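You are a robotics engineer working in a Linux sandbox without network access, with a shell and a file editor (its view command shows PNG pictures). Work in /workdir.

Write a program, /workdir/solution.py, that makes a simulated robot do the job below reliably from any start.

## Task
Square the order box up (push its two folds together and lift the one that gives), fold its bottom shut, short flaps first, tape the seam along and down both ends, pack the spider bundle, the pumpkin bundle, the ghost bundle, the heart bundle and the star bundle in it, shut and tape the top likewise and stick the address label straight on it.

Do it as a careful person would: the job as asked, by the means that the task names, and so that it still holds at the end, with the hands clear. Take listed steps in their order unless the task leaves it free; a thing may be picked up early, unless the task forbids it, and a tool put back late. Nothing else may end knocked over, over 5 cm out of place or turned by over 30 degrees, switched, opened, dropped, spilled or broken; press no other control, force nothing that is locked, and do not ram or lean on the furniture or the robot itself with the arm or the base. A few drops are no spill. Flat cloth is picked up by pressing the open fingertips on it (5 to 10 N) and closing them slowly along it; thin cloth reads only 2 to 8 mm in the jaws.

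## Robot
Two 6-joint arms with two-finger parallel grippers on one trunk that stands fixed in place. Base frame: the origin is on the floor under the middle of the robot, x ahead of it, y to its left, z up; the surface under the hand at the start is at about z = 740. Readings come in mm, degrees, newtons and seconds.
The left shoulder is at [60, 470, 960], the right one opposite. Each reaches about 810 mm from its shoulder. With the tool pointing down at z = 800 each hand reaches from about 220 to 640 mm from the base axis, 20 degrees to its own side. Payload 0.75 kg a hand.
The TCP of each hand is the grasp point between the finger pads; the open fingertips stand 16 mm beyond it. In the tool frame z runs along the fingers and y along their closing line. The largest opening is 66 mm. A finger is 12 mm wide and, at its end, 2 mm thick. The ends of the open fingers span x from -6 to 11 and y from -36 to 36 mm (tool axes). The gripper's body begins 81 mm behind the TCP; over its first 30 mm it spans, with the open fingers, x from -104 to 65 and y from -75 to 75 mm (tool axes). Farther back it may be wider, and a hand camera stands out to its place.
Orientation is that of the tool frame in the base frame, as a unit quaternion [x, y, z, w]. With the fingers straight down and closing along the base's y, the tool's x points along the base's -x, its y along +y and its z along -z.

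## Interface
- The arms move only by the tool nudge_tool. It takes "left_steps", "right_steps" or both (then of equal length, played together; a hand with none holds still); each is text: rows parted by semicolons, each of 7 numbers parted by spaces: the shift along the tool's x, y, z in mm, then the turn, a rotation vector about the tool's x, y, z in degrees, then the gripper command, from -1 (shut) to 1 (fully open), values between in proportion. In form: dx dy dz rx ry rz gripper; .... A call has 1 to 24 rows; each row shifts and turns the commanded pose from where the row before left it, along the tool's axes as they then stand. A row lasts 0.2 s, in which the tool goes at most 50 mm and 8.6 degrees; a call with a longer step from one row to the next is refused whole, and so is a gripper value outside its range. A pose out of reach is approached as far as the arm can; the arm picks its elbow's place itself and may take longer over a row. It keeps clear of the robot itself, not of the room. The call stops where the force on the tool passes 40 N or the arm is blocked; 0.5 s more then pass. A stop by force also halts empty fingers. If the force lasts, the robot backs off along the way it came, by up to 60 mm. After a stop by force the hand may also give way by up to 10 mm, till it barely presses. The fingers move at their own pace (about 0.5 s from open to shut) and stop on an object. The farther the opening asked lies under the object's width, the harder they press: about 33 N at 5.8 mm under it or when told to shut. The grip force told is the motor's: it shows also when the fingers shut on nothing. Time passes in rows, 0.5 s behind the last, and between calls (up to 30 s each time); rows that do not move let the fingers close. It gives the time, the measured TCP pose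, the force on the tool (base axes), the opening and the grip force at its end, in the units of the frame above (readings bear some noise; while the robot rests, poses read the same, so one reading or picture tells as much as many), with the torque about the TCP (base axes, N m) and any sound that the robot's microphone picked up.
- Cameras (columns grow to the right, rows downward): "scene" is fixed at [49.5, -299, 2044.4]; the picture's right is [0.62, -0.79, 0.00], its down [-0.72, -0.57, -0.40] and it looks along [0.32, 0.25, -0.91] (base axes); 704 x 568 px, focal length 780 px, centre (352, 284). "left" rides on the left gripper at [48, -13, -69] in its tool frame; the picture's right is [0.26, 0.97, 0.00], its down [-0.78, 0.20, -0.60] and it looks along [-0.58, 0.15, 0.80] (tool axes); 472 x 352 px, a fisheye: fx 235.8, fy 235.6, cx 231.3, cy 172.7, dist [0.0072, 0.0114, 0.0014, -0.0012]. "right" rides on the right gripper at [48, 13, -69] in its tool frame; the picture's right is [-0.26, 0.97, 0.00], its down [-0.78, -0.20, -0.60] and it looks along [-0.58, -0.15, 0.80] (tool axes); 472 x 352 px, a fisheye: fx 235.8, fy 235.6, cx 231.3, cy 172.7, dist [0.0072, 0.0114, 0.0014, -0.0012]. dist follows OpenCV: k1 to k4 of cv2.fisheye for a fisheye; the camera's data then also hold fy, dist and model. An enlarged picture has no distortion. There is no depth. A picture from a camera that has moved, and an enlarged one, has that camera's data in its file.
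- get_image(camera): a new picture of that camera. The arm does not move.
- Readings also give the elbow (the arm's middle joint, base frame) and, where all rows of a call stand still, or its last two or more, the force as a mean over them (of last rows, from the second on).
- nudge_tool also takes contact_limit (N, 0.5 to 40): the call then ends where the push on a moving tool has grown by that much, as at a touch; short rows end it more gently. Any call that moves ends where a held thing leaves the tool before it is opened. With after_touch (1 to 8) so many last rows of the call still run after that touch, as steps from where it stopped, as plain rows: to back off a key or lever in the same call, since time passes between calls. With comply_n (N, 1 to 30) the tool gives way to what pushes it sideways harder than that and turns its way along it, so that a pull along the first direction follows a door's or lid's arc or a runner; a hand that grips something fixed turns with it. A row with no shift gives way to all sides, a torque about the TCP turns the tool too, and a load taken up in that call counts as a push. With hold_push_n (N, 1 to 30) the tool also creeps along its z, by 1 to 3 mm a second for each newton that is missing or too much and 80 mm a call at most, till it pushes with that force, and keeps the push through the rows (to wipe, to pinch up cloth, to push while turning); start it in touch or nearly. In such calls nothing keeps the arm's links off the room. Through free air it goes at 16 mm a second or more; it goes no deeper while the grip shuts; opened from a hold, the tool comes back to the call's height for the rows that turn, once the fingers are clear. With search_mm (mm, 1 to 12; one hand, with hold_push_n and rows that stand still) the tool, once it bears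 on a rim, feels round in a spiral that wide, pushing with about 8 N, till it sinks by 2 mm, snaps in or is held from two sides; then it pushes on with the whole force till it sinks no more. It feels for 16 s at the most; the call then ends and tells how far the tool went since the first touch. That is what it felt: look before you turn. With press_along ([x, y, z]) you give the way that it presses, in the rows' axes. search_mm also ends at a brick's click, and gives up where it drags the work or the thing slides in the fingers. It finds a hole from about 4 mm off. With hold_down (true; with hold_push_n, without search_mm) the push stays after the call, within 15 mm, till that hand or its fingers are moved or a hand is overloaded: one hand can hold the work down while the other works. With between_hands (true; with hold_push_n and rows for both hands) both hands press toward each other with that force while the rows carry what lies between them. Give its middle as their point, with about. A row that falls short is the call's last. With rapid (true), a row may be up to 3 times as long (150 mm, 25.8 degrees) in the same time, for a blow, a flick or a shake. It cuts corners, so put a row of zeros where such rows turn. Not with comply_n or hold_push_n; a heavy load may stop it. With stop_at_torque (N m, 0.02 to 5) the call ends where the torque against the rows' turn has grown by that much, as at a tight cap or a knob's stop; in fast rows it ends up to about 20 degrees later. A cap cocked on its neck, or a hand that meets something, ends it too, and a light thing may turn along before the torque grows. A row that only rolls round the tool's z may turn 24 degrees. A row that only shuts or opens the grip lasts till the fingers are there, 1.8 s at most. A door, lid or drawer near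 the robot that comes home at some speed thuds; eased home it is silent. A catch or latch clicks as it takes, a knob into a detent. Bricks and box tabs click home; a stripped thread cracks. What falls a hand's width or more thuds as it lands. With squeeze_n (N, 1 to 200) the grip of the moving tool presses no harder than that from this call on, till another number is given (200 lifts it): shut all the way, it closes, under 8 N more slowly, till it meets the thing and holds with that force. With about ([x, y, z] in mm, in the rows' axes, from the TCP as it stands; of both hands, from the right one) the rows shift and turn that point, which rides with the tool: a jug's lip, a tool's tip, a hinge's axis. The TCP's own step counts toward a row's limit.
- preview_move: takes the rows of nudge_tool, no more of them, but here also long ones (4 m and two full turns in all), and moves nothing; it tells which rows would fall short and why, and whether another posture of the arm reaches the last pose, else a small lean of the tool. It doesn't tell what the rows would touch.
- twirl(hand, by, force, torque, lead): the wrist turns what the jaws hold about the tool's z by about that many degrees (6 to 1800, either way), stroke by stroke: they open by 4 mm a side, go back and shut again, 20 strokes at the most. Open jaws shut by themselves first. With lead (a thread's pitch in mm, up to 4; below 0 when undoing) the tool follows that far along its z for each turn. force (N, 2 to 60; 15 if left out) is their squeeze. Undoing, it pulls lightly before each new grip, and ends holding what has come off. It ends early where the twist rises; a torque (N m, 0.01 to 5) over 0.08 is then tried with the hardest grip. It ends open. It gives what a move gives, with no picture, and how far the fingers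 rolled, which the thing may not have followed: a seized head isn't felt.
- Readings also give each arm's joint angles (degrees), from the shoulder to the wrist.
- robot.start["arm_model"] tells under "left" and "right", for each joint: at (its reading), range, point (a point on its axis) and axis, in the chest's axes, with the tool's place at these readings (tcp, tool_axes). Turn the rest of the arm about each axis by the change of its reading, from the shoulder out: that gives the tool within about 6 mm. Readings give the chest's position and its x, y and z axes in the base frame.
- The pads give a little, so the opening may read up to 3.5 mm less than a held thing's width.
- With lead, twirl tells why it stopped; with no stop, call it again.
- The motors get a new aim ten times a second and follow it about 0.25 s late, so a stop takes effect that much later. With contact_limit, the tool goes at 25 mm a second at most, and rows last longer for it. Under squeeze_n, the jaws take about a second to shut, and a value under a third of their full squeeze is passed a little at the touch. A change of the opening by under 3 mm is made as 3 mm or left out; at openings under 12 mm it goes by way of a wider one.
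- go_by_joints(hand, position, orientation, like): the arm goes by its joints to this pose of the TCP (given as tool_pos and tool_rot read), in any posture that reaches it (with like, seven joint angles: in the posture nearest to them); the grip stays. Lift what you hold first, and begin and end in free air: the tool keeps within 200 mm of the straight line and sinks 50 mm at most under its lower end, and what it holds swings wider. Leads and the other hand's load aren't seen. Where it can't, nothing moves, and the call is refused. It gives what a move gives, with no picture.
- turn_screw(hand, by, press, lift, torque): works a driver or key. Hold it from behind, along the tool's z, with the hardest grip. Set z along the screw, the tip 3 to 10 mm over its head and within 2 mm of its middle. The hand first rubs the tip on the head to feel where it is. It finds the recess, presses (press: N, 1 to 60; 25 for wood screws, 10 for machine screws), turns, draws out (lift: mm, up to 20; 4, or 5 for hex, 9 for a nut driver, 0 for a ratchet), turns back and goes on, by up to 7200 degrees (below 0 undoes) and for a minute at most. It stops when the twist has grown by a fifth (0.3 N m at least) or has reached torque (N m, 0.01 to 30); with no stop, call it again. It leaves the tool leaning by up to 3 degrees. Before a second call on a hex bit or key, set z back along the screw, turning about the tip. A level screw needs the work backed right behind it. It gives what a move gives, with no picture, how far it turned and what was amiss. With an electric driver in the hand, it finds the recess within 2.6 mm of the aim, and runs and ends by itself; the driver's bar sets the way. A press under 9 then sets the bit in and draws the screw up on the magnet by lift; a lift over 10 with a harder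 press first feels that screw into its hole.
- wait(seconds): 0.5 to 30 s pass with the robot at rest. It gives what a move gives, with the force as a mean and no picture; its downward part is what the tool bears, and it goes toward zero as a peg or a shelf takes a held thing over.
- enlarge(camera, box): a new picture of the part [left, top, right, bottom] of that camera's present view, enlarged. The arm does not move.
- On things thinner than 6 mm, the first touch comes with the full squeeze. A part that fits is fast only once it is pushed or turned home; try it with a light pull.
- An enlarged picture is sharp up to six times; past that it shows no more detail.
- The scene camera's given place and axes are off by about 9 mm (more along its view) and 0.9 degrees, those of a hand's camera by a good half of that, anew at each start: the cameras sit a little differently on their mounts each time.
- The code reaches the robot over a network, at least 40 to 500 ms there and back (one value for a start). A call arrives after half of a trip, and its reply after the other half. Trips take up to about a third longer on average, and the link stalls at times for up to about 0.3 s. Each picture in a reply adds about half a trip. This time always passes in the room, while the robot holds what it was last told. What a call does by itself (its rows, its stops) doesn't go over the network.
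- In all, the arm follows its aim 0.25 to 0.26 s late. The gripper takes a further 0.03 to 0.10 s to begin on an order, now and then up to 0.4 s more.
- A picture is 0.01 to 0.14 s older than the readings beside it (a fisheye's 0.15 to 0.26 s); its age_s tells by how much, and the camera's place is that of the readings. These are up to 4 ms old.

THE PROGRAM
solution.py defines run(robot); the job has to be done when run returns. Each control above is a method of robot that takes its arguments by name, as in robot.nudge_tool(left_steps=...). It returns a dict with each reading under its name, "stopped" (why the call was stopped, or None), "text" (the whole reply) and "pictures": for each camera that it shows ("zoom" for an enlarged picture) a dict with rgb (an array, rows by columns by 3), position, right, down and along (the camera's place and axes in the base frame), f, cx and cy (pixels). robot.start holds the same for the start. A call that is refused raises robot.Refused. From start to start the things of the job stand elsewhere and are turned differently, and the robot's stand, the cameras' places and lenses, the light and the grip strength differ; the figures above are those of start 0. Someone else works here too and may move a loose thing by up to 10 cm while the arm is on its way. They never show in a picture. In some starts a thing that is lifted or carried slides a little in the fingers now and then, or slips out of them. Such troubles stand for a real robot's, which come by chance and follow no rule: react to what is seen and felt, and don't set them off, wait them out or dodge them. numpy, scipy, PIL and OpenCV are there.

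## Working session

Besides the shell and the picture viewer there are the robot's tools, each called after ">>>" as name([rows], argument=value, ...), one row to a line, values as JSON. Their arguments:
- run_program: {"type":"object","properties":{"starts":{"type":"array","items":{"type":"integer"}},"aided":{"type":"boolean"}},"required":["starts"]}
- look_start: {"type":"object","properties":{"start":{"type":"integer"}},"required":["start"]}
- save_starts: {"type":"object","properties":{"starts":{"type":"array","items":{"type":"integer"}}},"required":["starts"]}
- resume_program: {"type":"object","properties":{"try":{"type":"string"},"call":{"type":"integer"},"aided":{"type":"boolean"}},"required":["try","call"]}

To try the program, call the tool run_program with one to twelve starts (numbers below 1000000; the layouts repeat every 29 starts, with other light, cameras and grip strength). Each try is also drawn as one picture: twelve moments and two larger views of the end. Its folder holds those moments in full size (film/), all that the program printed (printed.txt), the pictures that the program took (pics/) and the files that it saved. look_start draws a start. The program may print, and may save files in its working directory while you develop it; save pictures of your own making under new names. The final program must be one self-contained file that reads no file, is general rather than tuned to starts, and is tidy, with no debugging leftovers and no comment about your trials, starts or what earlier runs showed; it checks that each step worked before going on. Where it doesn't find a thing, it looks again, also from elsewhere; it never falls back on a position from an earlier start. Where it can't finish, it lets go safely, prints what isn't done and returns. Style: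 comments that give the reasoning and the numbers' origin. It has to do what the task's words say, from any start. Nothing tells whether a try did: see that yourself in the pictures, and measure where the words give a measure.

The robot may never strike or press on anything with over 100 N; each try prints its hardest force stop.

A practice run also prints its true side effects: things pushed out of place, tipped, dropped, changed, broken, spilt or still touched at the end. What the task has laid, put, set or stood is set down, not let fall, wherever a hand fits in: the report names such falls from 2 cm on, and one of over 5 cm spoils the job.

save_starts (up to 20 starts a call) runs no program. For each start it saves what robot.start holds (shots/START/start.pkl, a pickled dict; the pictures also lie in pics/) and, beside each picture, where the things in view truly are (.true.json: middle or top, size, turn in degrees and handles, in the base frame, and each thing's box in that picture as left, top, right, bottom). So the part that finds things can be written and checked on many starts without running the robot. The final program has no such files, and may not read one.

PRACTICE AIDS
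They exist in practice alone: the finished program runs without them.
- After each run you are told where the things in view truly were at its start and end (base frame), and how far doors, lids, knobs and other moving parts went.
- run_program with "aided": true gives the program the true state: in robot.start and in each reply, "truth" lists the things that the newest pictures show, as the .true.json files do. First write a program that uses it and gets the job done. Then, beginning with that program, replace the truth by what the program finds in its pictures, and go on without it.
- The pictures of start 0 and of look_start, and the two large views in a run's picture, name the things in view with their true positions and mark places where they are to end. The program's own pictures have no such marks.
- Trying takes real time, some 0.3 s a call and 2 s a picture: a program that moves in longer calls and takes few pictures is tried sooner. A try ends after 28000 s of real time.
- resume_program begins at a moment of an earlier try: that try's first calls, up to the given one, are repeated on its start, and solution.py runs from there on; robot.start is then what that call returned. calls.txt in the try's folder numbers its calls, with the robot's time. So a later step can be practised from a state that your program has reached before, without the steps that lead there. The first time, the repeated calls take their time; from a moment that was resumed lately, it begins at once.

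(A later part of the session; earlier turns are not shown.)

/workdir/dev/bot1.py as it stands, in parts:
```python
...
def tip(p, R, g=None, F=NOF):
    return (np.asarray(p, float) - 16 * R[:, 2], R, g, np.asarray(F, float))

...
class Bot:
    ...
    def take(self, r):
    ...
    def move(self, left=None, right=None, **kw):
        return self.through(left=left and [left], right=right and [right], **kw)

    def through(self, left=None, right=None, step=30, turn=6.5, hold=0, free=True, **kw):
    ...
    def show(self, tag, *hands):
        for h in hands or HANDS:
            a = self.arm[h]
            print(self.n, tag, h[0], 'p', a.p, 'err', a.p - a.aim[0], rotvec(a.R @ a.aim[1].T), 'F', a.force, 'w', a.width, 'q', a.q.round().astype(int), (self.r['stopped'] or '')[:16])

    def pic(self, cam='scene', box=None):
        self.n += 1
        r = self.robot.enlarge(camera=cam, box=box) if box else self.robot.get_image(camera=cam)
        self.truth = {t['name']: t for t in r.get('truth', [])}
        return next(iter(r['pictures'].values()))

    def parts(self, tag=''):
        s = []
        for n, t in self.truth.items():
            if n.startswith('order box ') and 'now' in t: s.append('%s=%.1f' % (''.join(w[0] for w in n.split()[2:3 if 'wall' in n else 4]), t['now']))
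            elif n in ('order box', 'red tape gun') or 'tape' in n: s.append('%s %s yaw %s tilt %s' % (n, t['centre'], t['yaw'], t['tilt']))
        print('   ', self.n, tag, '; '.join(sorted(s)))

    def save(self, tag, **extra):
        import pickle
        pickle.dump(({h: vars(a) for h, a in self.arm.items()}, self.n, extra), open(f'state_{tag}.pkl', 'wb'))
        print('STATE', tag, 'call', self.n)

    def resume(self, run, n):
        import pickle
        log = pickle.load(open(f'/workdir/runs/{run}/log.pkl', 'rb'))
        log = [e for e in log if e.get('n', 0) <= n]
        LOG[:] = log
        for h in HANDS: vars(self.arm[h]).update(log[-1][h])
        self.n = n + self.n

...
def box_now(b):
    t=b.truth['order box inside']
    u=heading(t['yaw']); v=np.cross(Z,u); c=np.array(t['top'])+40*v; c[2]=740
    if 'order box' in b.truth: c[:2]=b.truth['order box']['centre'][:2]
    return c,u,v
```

>>> resume_program(try="010_start2", call=14, aided=true)

```text
start 2: the program ran to its end; ended at 45 s after 15 calls; force stops 0; side effects: none; picture: runs/011_start2/film.png
truly, at the start (base frame, mm): order box middle [449.0, -92.0, 742.0], turned -102.0 degrees; spider bundle middle [346.0, 327.0, 769.0], turned 8.0 degrees; order box inside top [410.0, -84.0, 818.0], turned -102.0 degrees; pumpkin bundle middle [311.0, 230.0, 769.0], turned 8.0 degrees; ghost bundle middle [404.0, 242.0, 769.0], turned 8.0 degrees; heart bundle middle [323.0, 136.0, 769.0], turned 8.0 degrees; star bundle middle [417.0, 148.0, 769.0], turned 8.0 degrees; address label middle [649.0, -312.0, 815.0], turned -86.0 degrees; order picking board middle [358.0, 233.0, 747.0], turned 8.0 degrees; order box front bottom flap middle [367.0, -75.0, 742.0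], turned to 0.0 degrees (shut 90.0, open 0.0); order box left bottom flap middle [377.0, -42.0, 748.0], turned to 0.0 degrees (shut 90.0, open 0.0); order box back bottom flap middle [336.0, -222.0, 751.0], turned to 0.0 degrees (shut 90.0, open 0.0); order box left wall middle [456.0, -58.0, 748.0], turned to 2.0 degrees (shut 90.0, open 0.0); dust cap middle [535.0, 360.0, 760.0], turned -90.0 degrees; order box back wall middle [418.0, -239.0, 751.0], turned to 178.0 degrees (shut 90.0, open 0.0); spacer ring middle [535.0, 430.0, 764.0], turned -90.0 degrees
truly, at the end (base frame, mm): order box middle [452.0, -96.0, 742.0], turned -106.0 degrees; spider bundle middle [346.0, 327.0, 769.0], turned 8.0 degrees; order box inside top [414.0, -85.0, 818.0], turned -106.0 degrees; pumpkin bundle middle [311.0, 230.0, 769.0], turned 8.0 degrees; ghost bundle middle [404.0, 242.0, 769.0], turned 8.0 degrees; heart bundle middle [323.0, 136.0, 769.0], turned 8.0 degrees; star bundle middle [417.0, 148.0, 769.0], turned 8.0 degrees; address label middle [649.0, -312.0, 815.0], turned -86.0 degrees; order box left wall middle [464.0, -56.0, 773.0], turned to 21.8 degrees (shut 90.0, open 0.0); order box left bottom flap middle [387.0, -34.0, 773.0], turned to 0.0 degrees (shut 90.0, open 0.0); order box left top flap middle [541.0, -78.0, 773.0], turned to 0.0 degrees (shut 90.0, open 0.0); order box front bottom flap middle [372.0, -73.0, 742.0], turned to -0.0 degrees (shut 90.0, open 0.0); order box front top flap middle [533.0, -119.0, 742.0], turned to 0.0 degrees (shut 90.0, open 0.0); order box back wall middle [414.0, -230.0, 801.0], turned to 158.2 degrees (shut 90.0, open 0.0); order box right wall middle [403.0, -269.0, 770.0], turned to 21.8 degrees (shut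 90.0, open 0.0); order box back top flap middle [495.0, -253.0, 801.0], turned to 0.0 degrees (shut 90.0, open 0.0)
truly, parts that move: order box front bottom flap turns from 90 (shut) to 0 (open) degrees: 0 at the start, 0 to 0 on the way, -0 at the end; order box left bottom flap turns from 90 (shut) to 0 (open) degrees: 0 at the start, 0 to 0 on the way, 0 at the end; order box back bottom flap turns from 90 (shut) to 0 (open) degrees: 0 at the start, 0 to 0 on the way, 0 at the end; order box left wall turns from 90 (shut) to 0 (open) degrees: 2 at the start, 2 to 75 on the way, 21.8 at the end; order box back wall turns from 90 (shut) to 0 (open) degrees: 178 at the start, 105 to 178 on the way, 158.2 at the end; order box left top flap turns from 90 (shut) to 0 (open) degrees: 0 at the start, 0 to 0 on the way, 0 at the end; order box back top flap turns from 90 (shut) to 0 (open) degrees: 0 at the start, 0 to 0 on the way, 0 at the end; order box front top flap turns from 90 (shut) to 0 (open) degrees: 0 at the start, 0 to 0 on the way, 0 at the end
16 arc 20 l p [491.5  29.8 762.2] err [-1.2  0.1 -1.4] [ 0.2 -0.1  0. ] F [-6.4 10.4  0. ] w 0.0 q [37 61 52 32 58 10] 
16 arc 20 r p [ 388.8 -334.1  809.4] err [-0.6 -0.   0.2] [-0.   0.7 -0.3] F [ 0.4 -5.2 -2.9] w 0.0 q [  9  16 128  45  35 -16] 
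    17  b=158.1; bt=0.0; fb=0.0; ft=0.0; l=21.9; lb=0.0; lt=0.0; order box [459.0, -86.0, 743.0] yaw -106.0 tilt 0; rb=-0.0
18 arc 30 l p [492.7  29.9 762.1] err [ 0.   0.2 -1.5] [ 0.  -0.1  0.1] F [-5.2  8.4  1.1] w 0.0 q [37 61 52 32 58 10] 
18 arc 30 r p [ 392.6 -322.6  834.2] err [0.2 0.9 1.3] [ 0.1  0.3 -0.4] F [-1.  -5.  -3.2] w 0.0 q [ 11  13 126  41  38  -9] 
    19  b=147.4; bb=0.0; bt=0.0; fb=0.0; l=32.6; lb=0.0; lt=0.0; order box [459.0, -86.0, 743.0] yaw -106.0 tilt 1; rb=-0.0
20 arc 45 l p [492.3  29.4 762.2] err [-0.4 -0.3 -1.4] [ 0.  -0.1  0.1] F [-4.   7.6 -0.1] w 0.0 q [37 61 52 32 58 10] 
20 arc 45 r p [ 399.7 -299.7  864.8] err [0.7 0.9 0.9] [-0.1  0.1 -0.3] F [-1.  -3.7 -2.1] w 0.0 q [ 15  10 122  36  41   1] 
    21  b=131.8; bt=0.0; fb=0.0; l=48.2; lb=0.0; lt=0.0; order box [458.0, -88.0, 743.0] yaw -106.0 tilt 1; rb=-0.0; rt=-0.0
22 arc 60 l p [489.9  26.4 762.3] err [-2.8 -3.3 -1.3] [ 0.1 -0.  -0.1] F [-3.2  4.5 -0.1] w 0.0 q [38 61 52 32 58 10] 
22 arc 60 r p [ 407.4 -269.2  889.3] err [-0.1  1.5  1.5] [ 0.2 -0.  -0.1] F [-1.6 -3.  -1.8] w 0.0 q [ 19   9 117  33  44   9] 
    23  b=115.4; bt=0.0; l=64.6; lb=0.0; lt=0.0; order box [456.0, -91.0, 743.0] yaw -106.0 tilt 1; r=64.6; rb=-0.0; rt=-0.0
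24 arc 70 l p [489.3  25.7 762.3] err [-3.4 -4.  -1.3] [-0.1  0.1 -0.3] F [-2.7  4.1 -0.5] w 0.0 q [38 61 52 32 58 10] 
24 arc 70 r p [ 412.8 -245.5  899.9] err [-1.3  2.4  1.1] [ 0.2  0.1 -0.3] F [-4.2 -3.7 -0.2] w 0.0 q [ 22  10 113  31  45  15] 
    25  b=105.0; bt=0.0; l=75.0; lb=0.0; lt=0.0; order box [455.0, -92.0, 744.0] yaw -106.0 tilt 1; r=75.0; rb=-0.0; rt=-0.0
    27  b=158.2; bb=0.0; bt=0.0; fb=-0.0; ft=0.0; l=21.8; lb=0.0; lt=0.0; order box [452.0, -96.0, 742.0] yaw -106.0 tilt 0
    29  b=158.2; bb=0.0; bt=0.0; fb=-0.0; ft=0.0; l=21.8; lb=0.0; lt=0.0; order box [452.0, -96.0, 742.0] yaw -106.0 tilt 0
```

View /workdir/v/a.png

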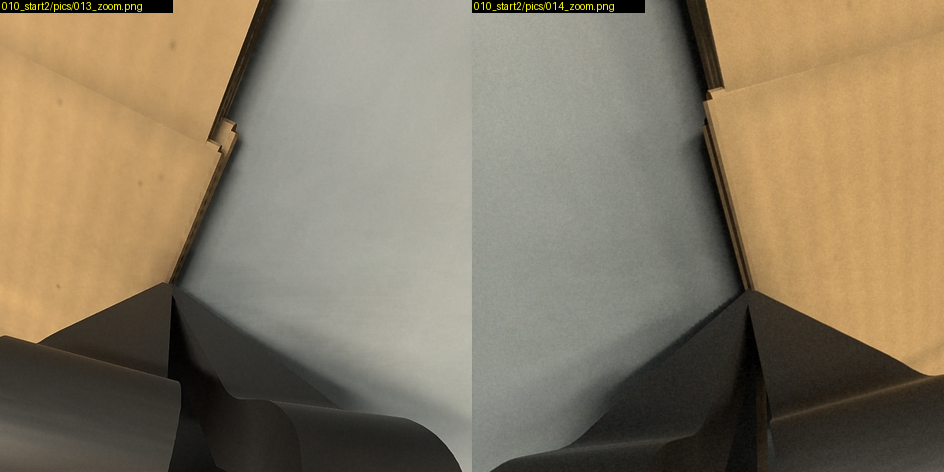

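```bash
cd /workdir; cat > dev/e2.py <<'E'
def main(robot):
    b=Bot(robot); b.resume('011_start2',25)
    b.pic('scene'); c,u,v=box_now(b)
    RL=b.L.aim[1]; RR=b.R.aim[1]
    def arc(th,r=150): 
        t=math.radians(th); return c+(110+r*math.cos(t))*u+(3.5+r*math.sin(t))*Z
    print(b.R.p+16*b.R.R[:,2]-arc(75))
    b.move(right=tip(arc(78),RR,F=-10*Z-3*u),step=6,free=False); b.show('press','right')
    b.move(left=(b.L.aim[0]-30*u+30*Z,RL)); b.move(left=([380,230,950],RL))
    b.pic('scene'); b.parts()
    for ths in ((85,90),(100,110,120),(130,140)):
        b.through(right=[tip(arc(th),RR,F=-8*Z-2*u) for th in ths],step=6,free=False); b.show('arc %d'%ths[-1],'right')
        b.pic('scene'); b.parts()
    for ths in ((130,120,110),(100,90)):
        b.through(right=[tip(arc(th),RR,F=-5*Z) for th in ths],step=6,free=False); b.show('arc %d'%ths[-1],'right')
        b.pic('scene'); b.parts()
    b.move(right=(b.R.aim[0]+10*u+30*Z,RR),step=8)
    b.pic('scene'); b.parts()
    b.take(robot.wait(seconds=10))
    b.pic('scene'); b.parts()
E
cat dev/base.py dev/bot1.py dev/e2.py > solution.py; tail -3 runs/011_start2/calls.txt; head -3 runs/011_start2/calls.txt
```

```text
27 34.0 s get_image
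28 44.9 s wait
29 45.2 s get_image
1 3.3 s nudge_tool
2 4.7 s nudge_tool
3 6.1 s nudge_tool
```

>>> resume_program(try="011_start2", call=25, aided=true)

```text
start 2: the program ran to its end; ended at 68 s after 19 calls; force stops 0; side effects: none; picture: runs/012_start2/film.png
truly, at the start (base frame, mm): order box middle [449.0, -92.0, 742.0], turned -102.0 degrees; spider bundle middle [346.0, 327.0, 769.0], turned 8.0 degrees; order box inside top [410.0, -84.0, 818.0], turned -102.0 degrees; pumpkin bundle middle [311.0, 230.0, 769.0], turned 8.0 degrees; ghost bundle middle [404.0, 242.0, 769.0], turned 8.0 degrees; heart bundle middle [323.0, 136.0, 769.0], turned 8.0 degrees; star bundle middle [417.0, 148.0, 769.0], turned 8.0 degrees; address label middle [649.0, -312.0, 815.0], turned -86.0 degrees; order picking board middle [358.0, 233.0, 747.0], turned 8.0 degrees; order box front bottom flap middle [367.0, -75.0, 742.0], turned to 0.0 degrees (shut 90.0, open 0.0); order box left bottom flap middle [377.0, -42.0, 748.0], turned to 0.0 degrees (shut 90.0, open 0.0); order box back bottom flap middle [336.0, -222.0, 751.0], turned to 0.0 degrees (shut 90.0, open 0.0); order box left wall middle [456.0, -58.0, 748.0], turned to 2.0 degrees (shut 90.0, open 0.0); dust cap middle [535.0, 360.0, 760.0], turned -90.0 degrees; order box back wall middle [418.0, -239.0, 751.0], turned to 178.0 degrees (shut 90.0, open 0.0); spacer ring middle [535.0, 430.0, 764.0], turned -90.0 degrees
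truly, at the end (base frame, mm): order box middle [454.0, -112.0, 742.0], turned -103.0 degrees; spider bundle middle [346.0, 327.0, 769.0], turned 8.0 degrees; pumpkin bundle middle [311.0, 230.0, 769.0], turned 8.0 degrees; ghost bundle middle [404.0, 242.0, 769.0], turned 8.0 degrees; heart bundle middle [323.0, 136.0, 769.0], turned 8.0 degrees; star bundle middle [417.0, 148.0, 769.0], turned 8.0 degrees; address label middle [649.0, -312.0, 815.0], turned -86.0 degrees; order box back wall middle [450.0, -128.0, 895.0], turned to 96.3 degrees (shut 90.0, open 0.0); order box right wall middle [426.0, -229.0, 818.0], turned to 83.7 degrees (shut 90.0, open 0.0); order box back bottom flap middle [369.0, -109.0, 895.0], turned to -0.5 degrees (shut 90.0, open 0.0); order box back top flap middle [532.0, -148.0, 895.0], turned to 0.0 degrees (shut 90.0, open 0.0); order box right bottom flap middle [348.0, -210.0, 818.0], turned to -0.0 degrees (shut 90.0, open 0.0); order picking board middle [358.0, 233.0, 747.0], turned 8.0 degrees; order box front bottom flap middle [372.0, -93.0, 742.0], turned to 0.1 degrees (shut 90.0, open 0.0); order box left wall middle [478.0, -11.0, 818.0], turned to 83.7 degrees (shut 90.0, open 0.0); order box left bottom flap middle [400.0, 7.0, 818.0], turned to 0.6 degrees (shut 90.0, open 0.0)
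truly, parts that move: order box front bottom flap turns from 90 (shut) to 0 (open) degrees: 0 at the start, 0 to 0.1 on the way, 0.1 at the end; order box left bottom flap turns from 90 (shut) to 0 (open) degrees: 0 at the start, 0 to 5.2 on the way, 0.6 at the end; order box back bottom flap turns from 90 (shut) to 0 (open) degrees: 0 at the start, -0.5 to 0 on the way, -0.5 at the end; order box left wall turns from 90 (shut) to 0 (open) degrees: 2 at the start, 2 to 135 on the way, 83.7 at the end; order box back wall turns from 90 (shut) to 0 (open) degrees: 178 at the start, 45 to 178 on the way, 96.3 at the end; order box right wall turns from 90 (shut) to 0 (open) degrees: 14.7 at the start, 14.7 to 135 on the way, 83.7 at the end; order box left top flap turns from 90 (shut) to 0 (open) degrees: 0 at the start, 0 to 0 on the way, 0 at the end; order box right bottom flap turns from 90 (shut) to 0 (open) degrees: -0 at the start, -0 to -0 on the way, -0 at the end
[ 0.3 -3.6 -2.9]
27 press r p [ 412.8 -238.7  901.4] err [-1.8 -4.1 -3.2] [-0.3  0.7 -0.7] F [-1.1 -5.3  5.7] w 0.0 q [ 24  11 112  29  46  18] 
    30  b=126.4; bb=0.0; bt=0.0; lb=0.4; order box [464.0, -45.0, 749.0] yaw -107.0 tilt 4; r=53.6; rb=-0.0; rt=-0.0
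31 arc 90 r p [ 417.9 -208.5  898.1] err [-5.3 -3.9 -9.8] [-1.1  1.7 -0. ] F [-3.2 -3.4  0.1] w 0.0 q [ 27  14 107  27  47  23] 
    32  b=113.0; bb=0.0; bt=0.0; lb=3.0; order box [466.0, -42.0, 744.0] yaw -106.0 tilt 1; r=67.0; rb=-0.0; rt=-0.0
33 arc 120 r p [ 441.8 -125.6  903.1] err [-2.1  6.9 15.3] [ 1.6 -0.8 -0.3] F [-3.  -0.6 18.2] w 0.0 q [35 23 93 26 45 32] 
    34  b=78.5; bb=0.0; bt=0.0; lb=5.2; order box [466.0, -42.0, 742.0] yaw -106.0 tilt 0; r=101.5; rb=-0.0; rt=-0.0
35 arc 140 r p [453.6 -93.2 863. ] err [-1.3  0.9  8.7] [ 0.5  0.1 -0.4] F [-8.1 -8.  17.7] w 0.0 q [38 32 86 25 44 35] 
    36  b=45.0; bb=-0.5; bt=0.0; fb=0.1; l=135.0; order box [461.0, -86.0, 742.0] yaw -103.0 tilt 0; r=135.0; rb=-0.0; rt=-0.0
37 arc 110 r p [ 432.1 -156.3  891.2] err [-5.3 -1.  -7.6] [-0.8  1.4  0.2] F [3.8 4.2 1.3] w 0.0 q [33 21 98 26 47 29] 
    38  b=63.0; bb=-0.5; bt=0.0; fb=0.1; order box [454.0, -112.0, 742.0] yaw -103.0 tilt 0; r=117.0; rb=-0.0; rt=-0.0
39 arc 90 r p [ 418.4 -205.8  905.5] err [-4.8 -1.2 -2.4] [-0.3  0.5  0.2] F [5.8 1.6 5.3] w 0.0 q [ 28  13 107  28  46  22] 
    40  b=83.3; bb=-0.5; bt=0.0; fb=0.1; order box [454.0, -112.0, 742.0] yaw -103.0 tilt 0; r=96.7; rb=-0.0; rt=-0.0
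    42  b=96.2; bb=-0.5; bt=0.0; fb=0.1; l=83.8; order box [454.0, -112.0, 742.0] yaw -103.0 tilt 0; r=83.8; rb=-0.0
    44  b=96.3; bb=-0.5; bt=0.0; fb=0.1; l=83.7; order box [454.0, -112.0, 742.0] yaw -103.0 tilt 0; r=83.7; rb=-0.0
```

```bash
cd /workdir
cat > dev/vis.py <<'E'
import json, numpy as np, cv2
from PIL import Image
def load(path):
    c=json.load(open(path.replace('.png','.json'))); c={k:(np.array(v) if isinstance(v,list) else v) for k,v in c.items()}
    c['rgb']=np.array(Image.open(path).convert('RGB')); return c
def project(c,P):
    d=np.asarray(P,float)-c['position']; x,y,z=d@c['right'],d@c['down'],d@c['along']
    if c.get('model')=='fisheye':
        r=np.hypot(x,y)+1e-9; t=np.arctan2(r,z); k=c['dist']; td=t*(1+k[0]*t**2+k[1]*t**4+k[2]*t**6+k[3]*t**8)
        return np.stack([c['cx']+c['f']*td*x/r,c['cy']+c['fy']*td*y/r],-1)
    return np.stack([c['cx']+c['f']*x/z,c['cy']+c.get('fy',c['f'])*y/z],-1)
def rect(c,o,a,b,w,h,s=3,grid=10):
    i,j=np.meshgrid(np.arange(int(w*s))/s,np.arange(int(h*s))/s)
    P=np.asarray(o,float)+i[...,None]*np.asarray(a)+j[...,None]*np.asarray(b)
    uv=project(c,P).astype(np.float32)
    im=cv2.remap(c['rgb'],uv[...,0],uv[...,1],cv2.INTER_CUBIC)
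    im=(255*(im/255.)**0.7).astype(np.uint8)
    if grid:
        for x in range(0,w,grid):
            for y in range(0,h,grid): cv2.circle(im,(int(x*s),int(y*s)),2 if x%50==0 and y%50==0 else 0,(0,255,255),-1)
    return im
E
python3 - <<'E'
import sys; sys.path.insert(0,'dev')
from vis import *
c=load('runs/003_start0/pics/006_zoom.png')
ims=[rect(c,[250,-300,z],[1,0,0],[0,-1,0],350,170,3.5) for z in (794,)]
c=load('runs/004_start0/pics/023_zoom.png')
ims+=[rect(c,[250,-300,z],[1,0,0],[0,-1,0],350,170,3.5) for z in (794,)]
Image.fromarray(np.vstack(ims)).save('v/a.png')
E
```

```text
(no output)
```

View /workdir/v/a.png

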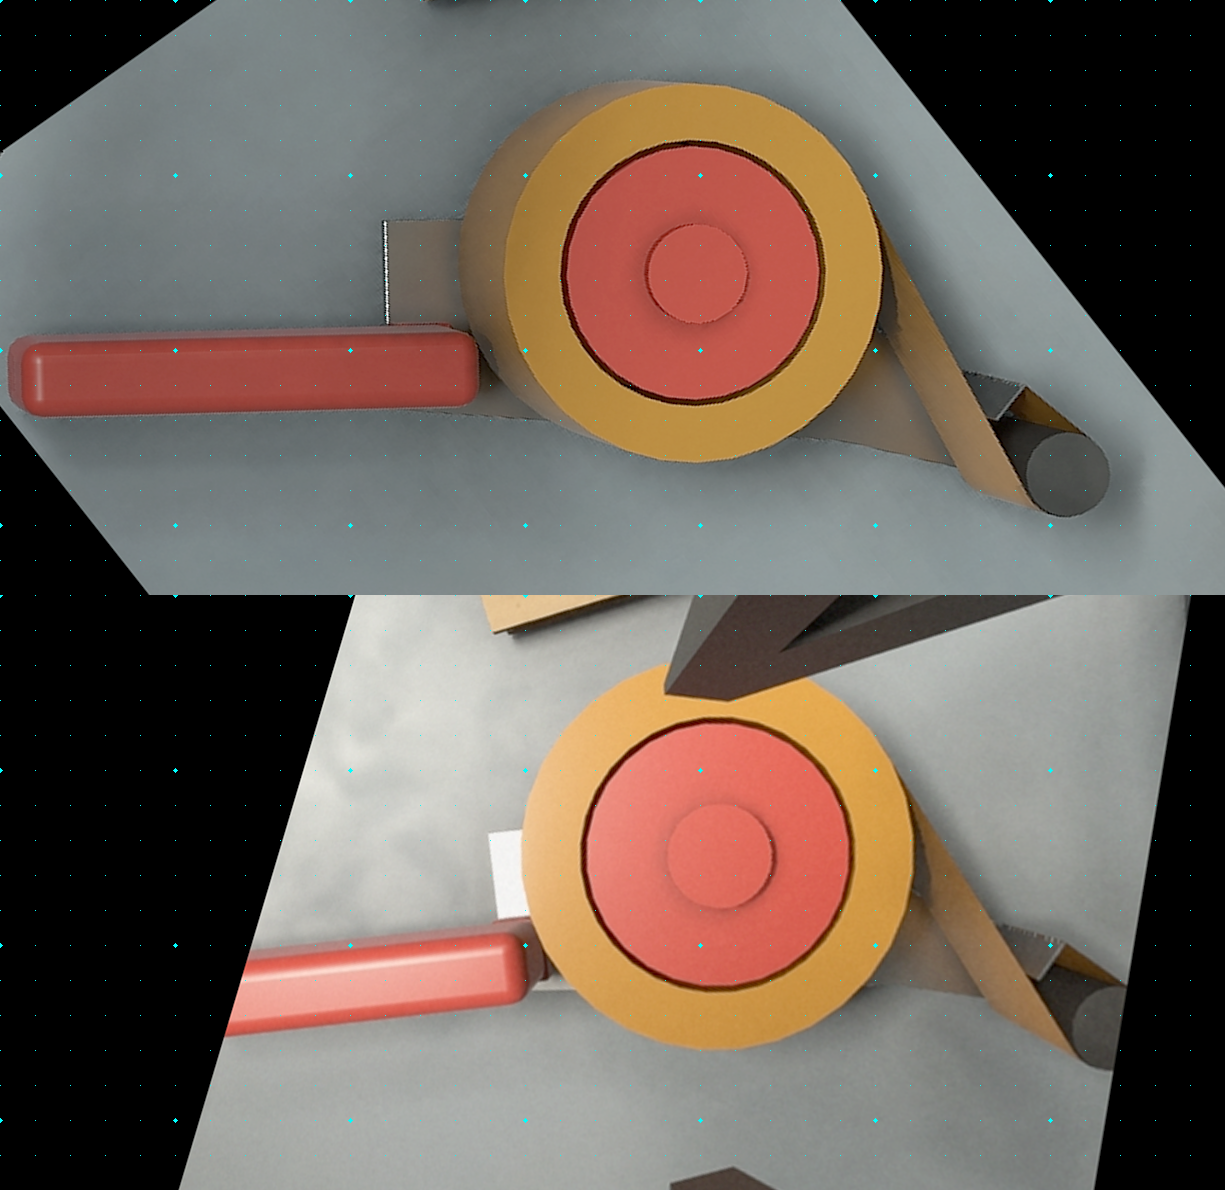

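```bash
cd /workdir && ls && ls dev runs && cat dev/base.py
```

```text
dev
mont.py
pics
runs
shots
solution.py
start0
v
dev:
an_ident.py
base.py
bot0.py
bot1.py
e1.py
e2.py
e3.py
vis.py

runs:
003_start0
004_start0
005_start0
006_start0
007_start2
008_start14
008_start2
009_start2
010_start2
011_start2
012_start2
import math
import numpy as np
import cv2
from scipy.spatial.transform import Rotation as Rot, Slerp

np.set_printoptions(precision=1, suppress=True, linewidth=200)
X, Y, Z = np.eye(3)
HANDS = ('left', 'right')

def unit(v):
    v = np.asarray(v, float)
    return v / np.linalg.norm(v)

def rot(axis, deg):
    return Rot.from_rotvec(unit(axis) * math.radians(deg)).as_matrix()

def frame(z, y=None, x=None):
    z = unit(z)
    if y is not None:
        y = unit(np.asarray(y, float) - z * np.dot(y, z)); x = np.cross(y, z)
    else:
        x = unit(np.asarray(x, float) - z * np.dot(x, z)); y = np.cross(z, x)
    return np.column_stack([x, y, z])

def rotvec(R):
    return np.degrees(Rot.from_matrix(R).as_rotvec())

def heading(deg):
    return np.array([math.cos(math.radians(deg)), math.sin(math.radians(deg)), 0.0])

SHOULDER = {'left': np.array([60.0, 470.0, 960.0]), 'right': np.array([60.0, -470.0, 960.0])}
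UPPER, FORE, TOOL = 305.9, 300.0, 199.7
LIM = np.array([[-175, 175], [-104, 70], [2, 178], [-175, 175], [-105, 126], [-175, 175]], float)

def fk(hand, q):
    s = -1 if hand == 'left' else 1
    A = rot(Z, s * q[0])
    B = A @ rot(Y, q[1])
    elbow = SHOULDER[hand] + B @ np.array([60.0, 0, 300.0])
    C = B @ rot(Y, q[2] - 90)
    wrist = elbow + C @ np.array([FORE, 0, 0])
    D = C @ rot(X, s * q[3]) @ rot(Y, q[4]) @ rot(X, s * q[5])
    R = D @ np.array([[0, 0, 1.0], [0, 1, 0], [-1, 0, 0]])
    return wrist + TOOL * R[:, 2], R, elbow, wrist

def ik(hand, p, R):
    """Both wrist postures (or none) that reach the pose."""
    s = -1 if hand == 'left' else 1
    w = np.asarray(p, float) - TOOL * R[:, 2] - SHOULDER[hand]
    q0 = math.degrees(math.atan2(w[1], w[0]))
    r, d = math.hypot(w[0], w[1]), np.linalg.norm(w)
    if d > UPPER + FORE - 0.1 or d < 60:
        return []
    a = math.degrees(math.atan2(r, w[2]))
    b = math.degrees(math.acos((UPPER ** 2 + d * d - FORE ** 2) / (2 * UPPER * d)))
    c = math.degrees(math.acos((UPPER ** 2 + FORE ** 2 - d * d) / (2 * UPPER * FORE)))
    q1 = a - b - 11.31
    q2 = 180 - c + 11.31
    C = rot(Z, q0) @ rot(Y, q1 + q2 - 90)
    M = C.T @ R @ np.array([[0, 0, 1.0], [0, 1, 0], [-1, 0, 0]]).T
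    q4 = math.degrees(math.acos(np.clip(M[0, 0], -1, 1)))
    q3 = math.degrees(math.atan2(M[1, 0], -M[2, 0]))
    q5 = math.degrees(math.atan2(M[0, 1], M[0, 2]))
    wrap = lambda t: (t + 180) % 360 - 180
    return [np.array([s * q0, q1, q2, s * q3, q4, s * q5]),
            np.array([s * q0, q1, q2, wrap(s * q3 + 180), -q4, wrap(s * q5 + 180)])]
```

```bash
cd /workdir && cat dev/bot1.py && cat dev/vis.py && cat mont.py
```

```text
import re
BAND = np.array([0.13, 0.92, 0.5, 0.2, 0.2, 0.35])
SAG = np.array([0.0, 0.85, 0.3, 0.0, 0.1, 0.0])
DOWN = frame(-Z, y=Y)
STIFF = np.array([150.0, 265.0, 170.0, 70.0, 40.0, 12.0])   # N m / rad
NOF = np.zeros(3)

def jac(h, q):
    p, R, _, _ = fk(h, q)
    J = np.zeros((6, 6))
    for i in range(6):
        p2, R2, _, _ = fk(h, q + 0.01 * np.eye(6)[i])
        J[:3, i] = (p2 - p) / math.radians(0.01) / 1000
        J[3:, i] = rotvec(R2 @ R.T) / 0.01
    return J

def give(h, q, F, R):
    if not np.any(F): return np.zeros(6)
    return np.degrees(jac(h, q).T @ np.r_[F, np.cross(0.014 * R[:, 2], F)] / STIFF)


def margin(q):
    return float(np.min(np.minimum(q - LIM[:, 0], LIM[:, 1] - q)))

def between(a, b, t):
    v = Rot.from_matrix(a[1].T @ b[1]).as_rotvec()
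    return a[0] + (np.asarray(b[0], float) - a[0]) * t, a[1] @ Rot.from_rotvec(v * t).as_matrix()

def tip(p, R, g=None, F=NOF):
    return (np.asarray(p, float) - 16 * R[:, 2], R, g, np.asarray(F, float))

LOG = []

class Unreachable(Exception):
    pass

class Arm:
    def __init__(self, name, reply):
        self.name = name
        self.read(reply)
        self.grip = float(np.clip(self.width / 33 - 1, -1, 1))
        self.aim = (self.p, self.R)
        self.aim_q = self.q.copy()
        self.lead = np.zeros(6)
        self.sag = SAG.copy()
        self.push = NOF
        self.cmd = fk(name, self.q - self.sag)[:2]

    def read(self, r):
        n = self.name
        self.p = np.array(r[n + '_tool_pos'], float)
        self.R = Rot.from_quat(r[n + '_tool_rot']).as_matrix()
        self.force = np.array(r[n + '_wrist_force'], float)
        self.torque = np.array(r[n + '_wrist_torque'], float)
        self.width = r[n + '_width']
        self.q = np.delete(np.array(r[n + '_joint angles'], float), 2)
        sols = ik(n, self.p, self.R)
        if sols and abs(self.q[4]) > 8:
            self.q = min(sols, key=lambda s: np.abs(s - self.q).sum())

    def solve(self, p, R, near):
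        sols = ik(self.name, p, R)
        if not sols:
            raise Unreachable(f'{self.name} hand cannot reach {np.round(p)}')
        q = min(sols, key=lambda s: np.abs(s - near).sum())
        if margin(q) < 1.5:
            raise Unreachable(f'{self.name} joint limit at {np.round(p)} {q.round()}')
        return q

class Bot:
    def __init__(self, robot):
        self.robot = robot
        r = robot.start if 'left_tool_pos' in robot.start else robot.wait(seconds=0.5)
        self.arm = {h: Arm(h, r) for h in HANDS}
        self.L, self.R = self.arm['left'], self.arm['right']
        self.r = r
        self.n = 0 if r is robot.start else 1

    def take(self, r):
        self.r = r
        self.n += 1
        for a in self.arm.values():
            a.read(r)
        LOG.append({h: dict(vars(a)) for h, a in self.arm.items()} | {'stopped': r['stopped'], 'n': self.n})
        for line in r['text'].split('\n'):
            if not re.match(r'(time|left_|right_|chest|left joints|right joints|stopped|stops so)', line): print('   !!', line[:230])
        return r

    def move(self, left=None, right=None, **kw):
        return self.through(left=left and [left], right=right and [right], **kw)

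    def through(self, left=None, right=None, step=30, turn=6.5, hold=0, free=True, **kw):
        goals = {h: g for h, g in (('left', left), ('right', right)) if g is not None}
        paths = {h: [] for h in goals}
        at = {h: (*self.arm[h].aim, self.arm[h].grip, self.arm[h].push) for h in goals}
        for i in range(len(next(iter(goals.values())))):
            n = 1
            for h, gs in goals.items():
                n = max(n, math.ceil(np.linalg.norm((gs[i][3] if len(gs[i]) > 3 else NOF) - at[h][3]) / 5))
                n = max(n, math.ceil(np.linalg.norm(gs[i][0] - at[h][0]) / step), math.ceil(np.linalg.norm(rotvec(at[h][1].T @ gs[i][1])) / turn))
            for h, gs in goals.items():
                g = gs[i][2] if len(gs[i]) > 2 and gs[i][2] is not None else at[h][2]
                F = gs[i][3] if len(gs[i]) > 3 else NOF
                paths[h] += [(*between(at[h], gs[i], k / n), g, at[h][3] + (F - at[h][3]) * k / n) for k in range(1, n + 1)]
                at[h] = paths[h][-1]
        for h in goals:
            paths[h] += [at[h]] * hold
        r = self.play(paths, **kw)
        if free and not r['stopped']:
            for h in goals:
                a = self.arm[h]
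                if abs(a.q[4]) > 8:
                    a.sag = a.sag + 0.8 * np.clip(a.q - a.aim_q, -3, 3)
        return r

    def play(self, paths, **kw):
        plan = {}
        for h, path in paths.items():
            a = self.arm[h]
            q, lead, plan[h] = a.aim_q, a.lead, []
            for p, R, g, F in path:
                q1 = a.solve(p, R, q)
                lead = np.clip(lead + 8 * (q1 - q), -BAND, BAND)
                q = q1
                plan[h].append(dict(aim=(p, R), q=q, lead=lead, cmd=fk(h, q + lead - a.sag + give(h, q, F, R))[:2], grip=g, push=F))
        rows = {h: [] for h in plan}
        at = {h: self.arm[h].cmd for h in plan}
        for k in range(len(next(iter(plan.values())))):
            n = max(max(math.ceil(np.linalg.norm(plan[h][k]['cmd'][0] - at[h][0]) / 49), math.ceil(np.linalg.norm(rotvec(at[h][1].T @ plan[h][k]['cmd'][1])) / 8.4), 1) for h in plan)
            for h in plan:
                rows[h] += [dict(plan[h][k], cmd=between(at[h], plan[h][k]['cmd'], j / n)) for j in range(1, n + 1)]
                at[h] = plan[h][k]['cmd']
        total = len(next(iter(rows.values())))
        for i in range(0, total, 24):
            args, begin = {}, {h: self.arm[h].cmd for h in rows}
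            for h in rows:
                a, text = self.arm[h], []
                for row in rows[h][i:i + 24]:
                    (p0, R0), (p, R) = a.cmd, row['cmd']
                    text.append(' '.join('%.3f' % v for v in (*(R0.T @ (p - p0)), *rotvec(R0.T @ R), row['grip'])))
                    a.cmd, a.aim, a.aim_q, a.lead, a.grip = row['cmd'], row['aim'], row['q'], row['lead'], row['grip']
                    a.push = row['push']
                args[h + '_steps'] = '; '.join(text)
            r = self.take(self.robot.nudge_tool(**args, **kw))
            if r['stopped']:
                k = int(re.search(r'row (\d+)', r['stopped']).group(1)) - 1
                for h in rows:
                    a = self.arm[h]
                    a.cmd, a.push = (a.p, a.R), NOF
                    if "row's line" in r['stopped']:
                        s, e = begin[h] if k == 0 else rows[h][i + k - 1]['cmd'], rows[h][i + k]['cmd']
                        d = e[0] - s[0]
                        t = np.dot(a.p - s[0], d) / max(np.dot(d, d), 1e-6)
                        a.cmd = (s[0] + t * d, between(s, e, np.clip(t, 0, 1))[1])
                    else:
                        print('   STOP', r['stopped'])
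                    a.aim, a.aim_q, a.lead = (a.p, a.R), a.q.copy(), np.clip(a.sag, -BAND, BAND)
                break
        return r

    def settle(self, *hands, tol=1.5, n=3):
        for _ in range(n):
            todo = [h for h in hands if np.linalg.norm(self.arm[h].p - self.arm[h].aim[0]) > tol]
            if not todo: break
            goals = {}
            for h in todo:
                a = self.arm[h]
                goals[h] = a.aim
                lead = np.clip(a.lead + 8 * (a.aim_q - a.q), -BAND, BAND)
                a.lead = lead
            self.move(**goals)

    # ---- development aids
    def show(self, tag, *hands):
        for h in hands or HANDS:
            a = self.arm[h]
            print(self.n, tag, h[0], 'p', a.p, 'err', a.p - a.aim[0], rotvec(a.R @ a.aim[1].T), 'F', a.force, 'w', a.width, 'q', a.q.round().astype(int), (self.r['stopped'] or '')[:16])

    def pic(self, cam='scene', box=None):
        self.n += 1
        r = self.robot.enlarge(camera=cam, box=box) if box else self.robot.get_image(camera=cam)
        self.truth = {t['name']: t for t in r.get('truth', [])}
        return next(iter(r['pictures'].values()))

    def parts(self, tag=''):
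        s = []
        for n, t in self.truth.items():
            if n.startswith('order box ') and 'now' in t: s.append('%s=%.1f' % (''.join(w[0] for w in n.split()[2:3 if 'wall' in n else 4]), t['now']))
            elif n in ('order box', 'red tape gun') or 'tape' in n: s.append('%s %s yaw %s tilt %s' % (n, t['centre'], t['yaw'], t['tilt']))
        print('   ', self.n, tag, '; '.join(sorted(s)))

    def save(self, tag, **extra):
        import pickle
        pickle.dump(({h: vars(a) for h, a in self.arm.items()}, self.n, extra), open(f'state_{tag}.pkl', 'wb'))
        print('STATE', tag, 'call', self.n)

    def resume(self, run, n):
        import pickle
        log = pickle.load(open(f'/workdir/runs/{run}/log.pkl', 'rb'))
        log = [e for e in log if e.get('n', 0) <= n]
        LOG[:] = log
        for h in HANDS: vars(self.arm[h]).update(log[-1][h])
        self.n = n + self.n

    def load(self, path):
        import pickle
        arms, self.n, extra = pickle.load(open(path, 'rb')) if isinstance(path, str) else pickle.loads(path)
        for h in HANDS: vars(self.arm[h]).update(arms[h])
        return extra

def box_truth(robot):
    t={x['name']:x for x in robot.start['truth']}['order box inside']
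    u=heading(t['yaw']); v=np.cross(Z,u); c=np.array(t['top'])+40*v; c[2]=740
    return c,u,v

def run(robot):
    import pickle
    try:
        main(robot)
    finally:
        pickle.dump(LOG, open('log.pkl', 'wb'))

def box_now(b):
    t=b.truth['order box inside']
    u=heading(t['yaw']); v=np.cross(Z,u); c=np.array(t['top'])+40*v; c[2]=740
    if 'order box' in b.truth: c[:2]=b.truth['order box']['centre'][:2]
    return c,u,v
import json, numpy as np, cv2
from PIL import Image
def load(path):
    c=json.load(open(path.replace('.png','.json'))); c={k:(np.array(v) if isinstance(v,list) else v) for k,v in c.items()}
    c['rgb']=np.array(Image.open(path).convert('RGB')); return c
def project(c,P):
    d=np.asarray(P,float)-c['position']; x,y,z=d@c['right'],d@c['down'],d@c['along']
    if c.get('model')=='fisheye':
        r=np.hypot(x,y)+1e-9; t=np.arctan2(r,z); k=c['dist']; td=t*(1+k[0]*t**2+k[1]*t**4+k[2]*t**6+k[3]*t**8)
        return np.stack([c['cx']+c['f']*td*x/r,c['cy']+c['fy']*td*y/r],-1)
    return np.stack([c['cx']+c['f']*x/z,c['cy']+c.get('fy',c['f'])*y/z],-1)
def rect(c,o,a,b,w,h,s=3,grid=10):
    i,j=np.meshgrid(np.arange(int(w*s))/s,np.arange(int(h*s))/s)
    P=np.asarray(o,float)+i[...,None]*np.asarray(a)+j[...,None]*np.asarray(b)
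    uv=project(c,P).astype(np.float32)
    im=cv2.remap(c['rgb'],uv[...,0],uv[...,1],cv2.INTER_CUBIC)
    im=(255*(im/255.)**0.7).astype(np.uint8)
    if grid:
        for x in range(0,w,grid):
            for y in range(0,h,grid): cv2.circle(im,(int(x*s),int(y*s)),2 if x%50==0 and y%50==0 else 0,(0,255,255),-1)
    return im
import sys
from PIL import Image, ImageDraw
def mont(files,out,cols=3,scale=1.0,labels=None):
    ims=[Image.open(f).convert('RGB') for f in files]
    w=max(i.width for i in ims);h=max(i.height for i in ims)
    w=int(w*scale);h=int(h*scale)
    rows=(len(ims)+cols-1)//cols
    M=Image.new('RGB',(w*cols,h*rows))
    d=ImageDraw.Draw(M)
    for k,i in enumerate(ims):
        i=i.resize((int(i.width*scale),int(i.height*scale)),Image.LANCZOS)
        M.paste(i,((k%cols)*w,(k//cols)*h))
        t=labels[k] if labels else '/'.join(files[k].split('/')[-3:])
        d.rectangle([(k%cols)*w,(k//cols)*h,(k%cols)*w+6*len(t)+4,(k//cols)*h+12],fill=(0,0,0))
        d.text(((k%cols)*w+2,(k//cols)*h),t,fill=(255,255,0))
    M.save(out)
if __name__=='__main__':
    mont(sys.argv[4:],sys.argv[1],int(sys.argv[2]),float(sys.argv[3]))
```

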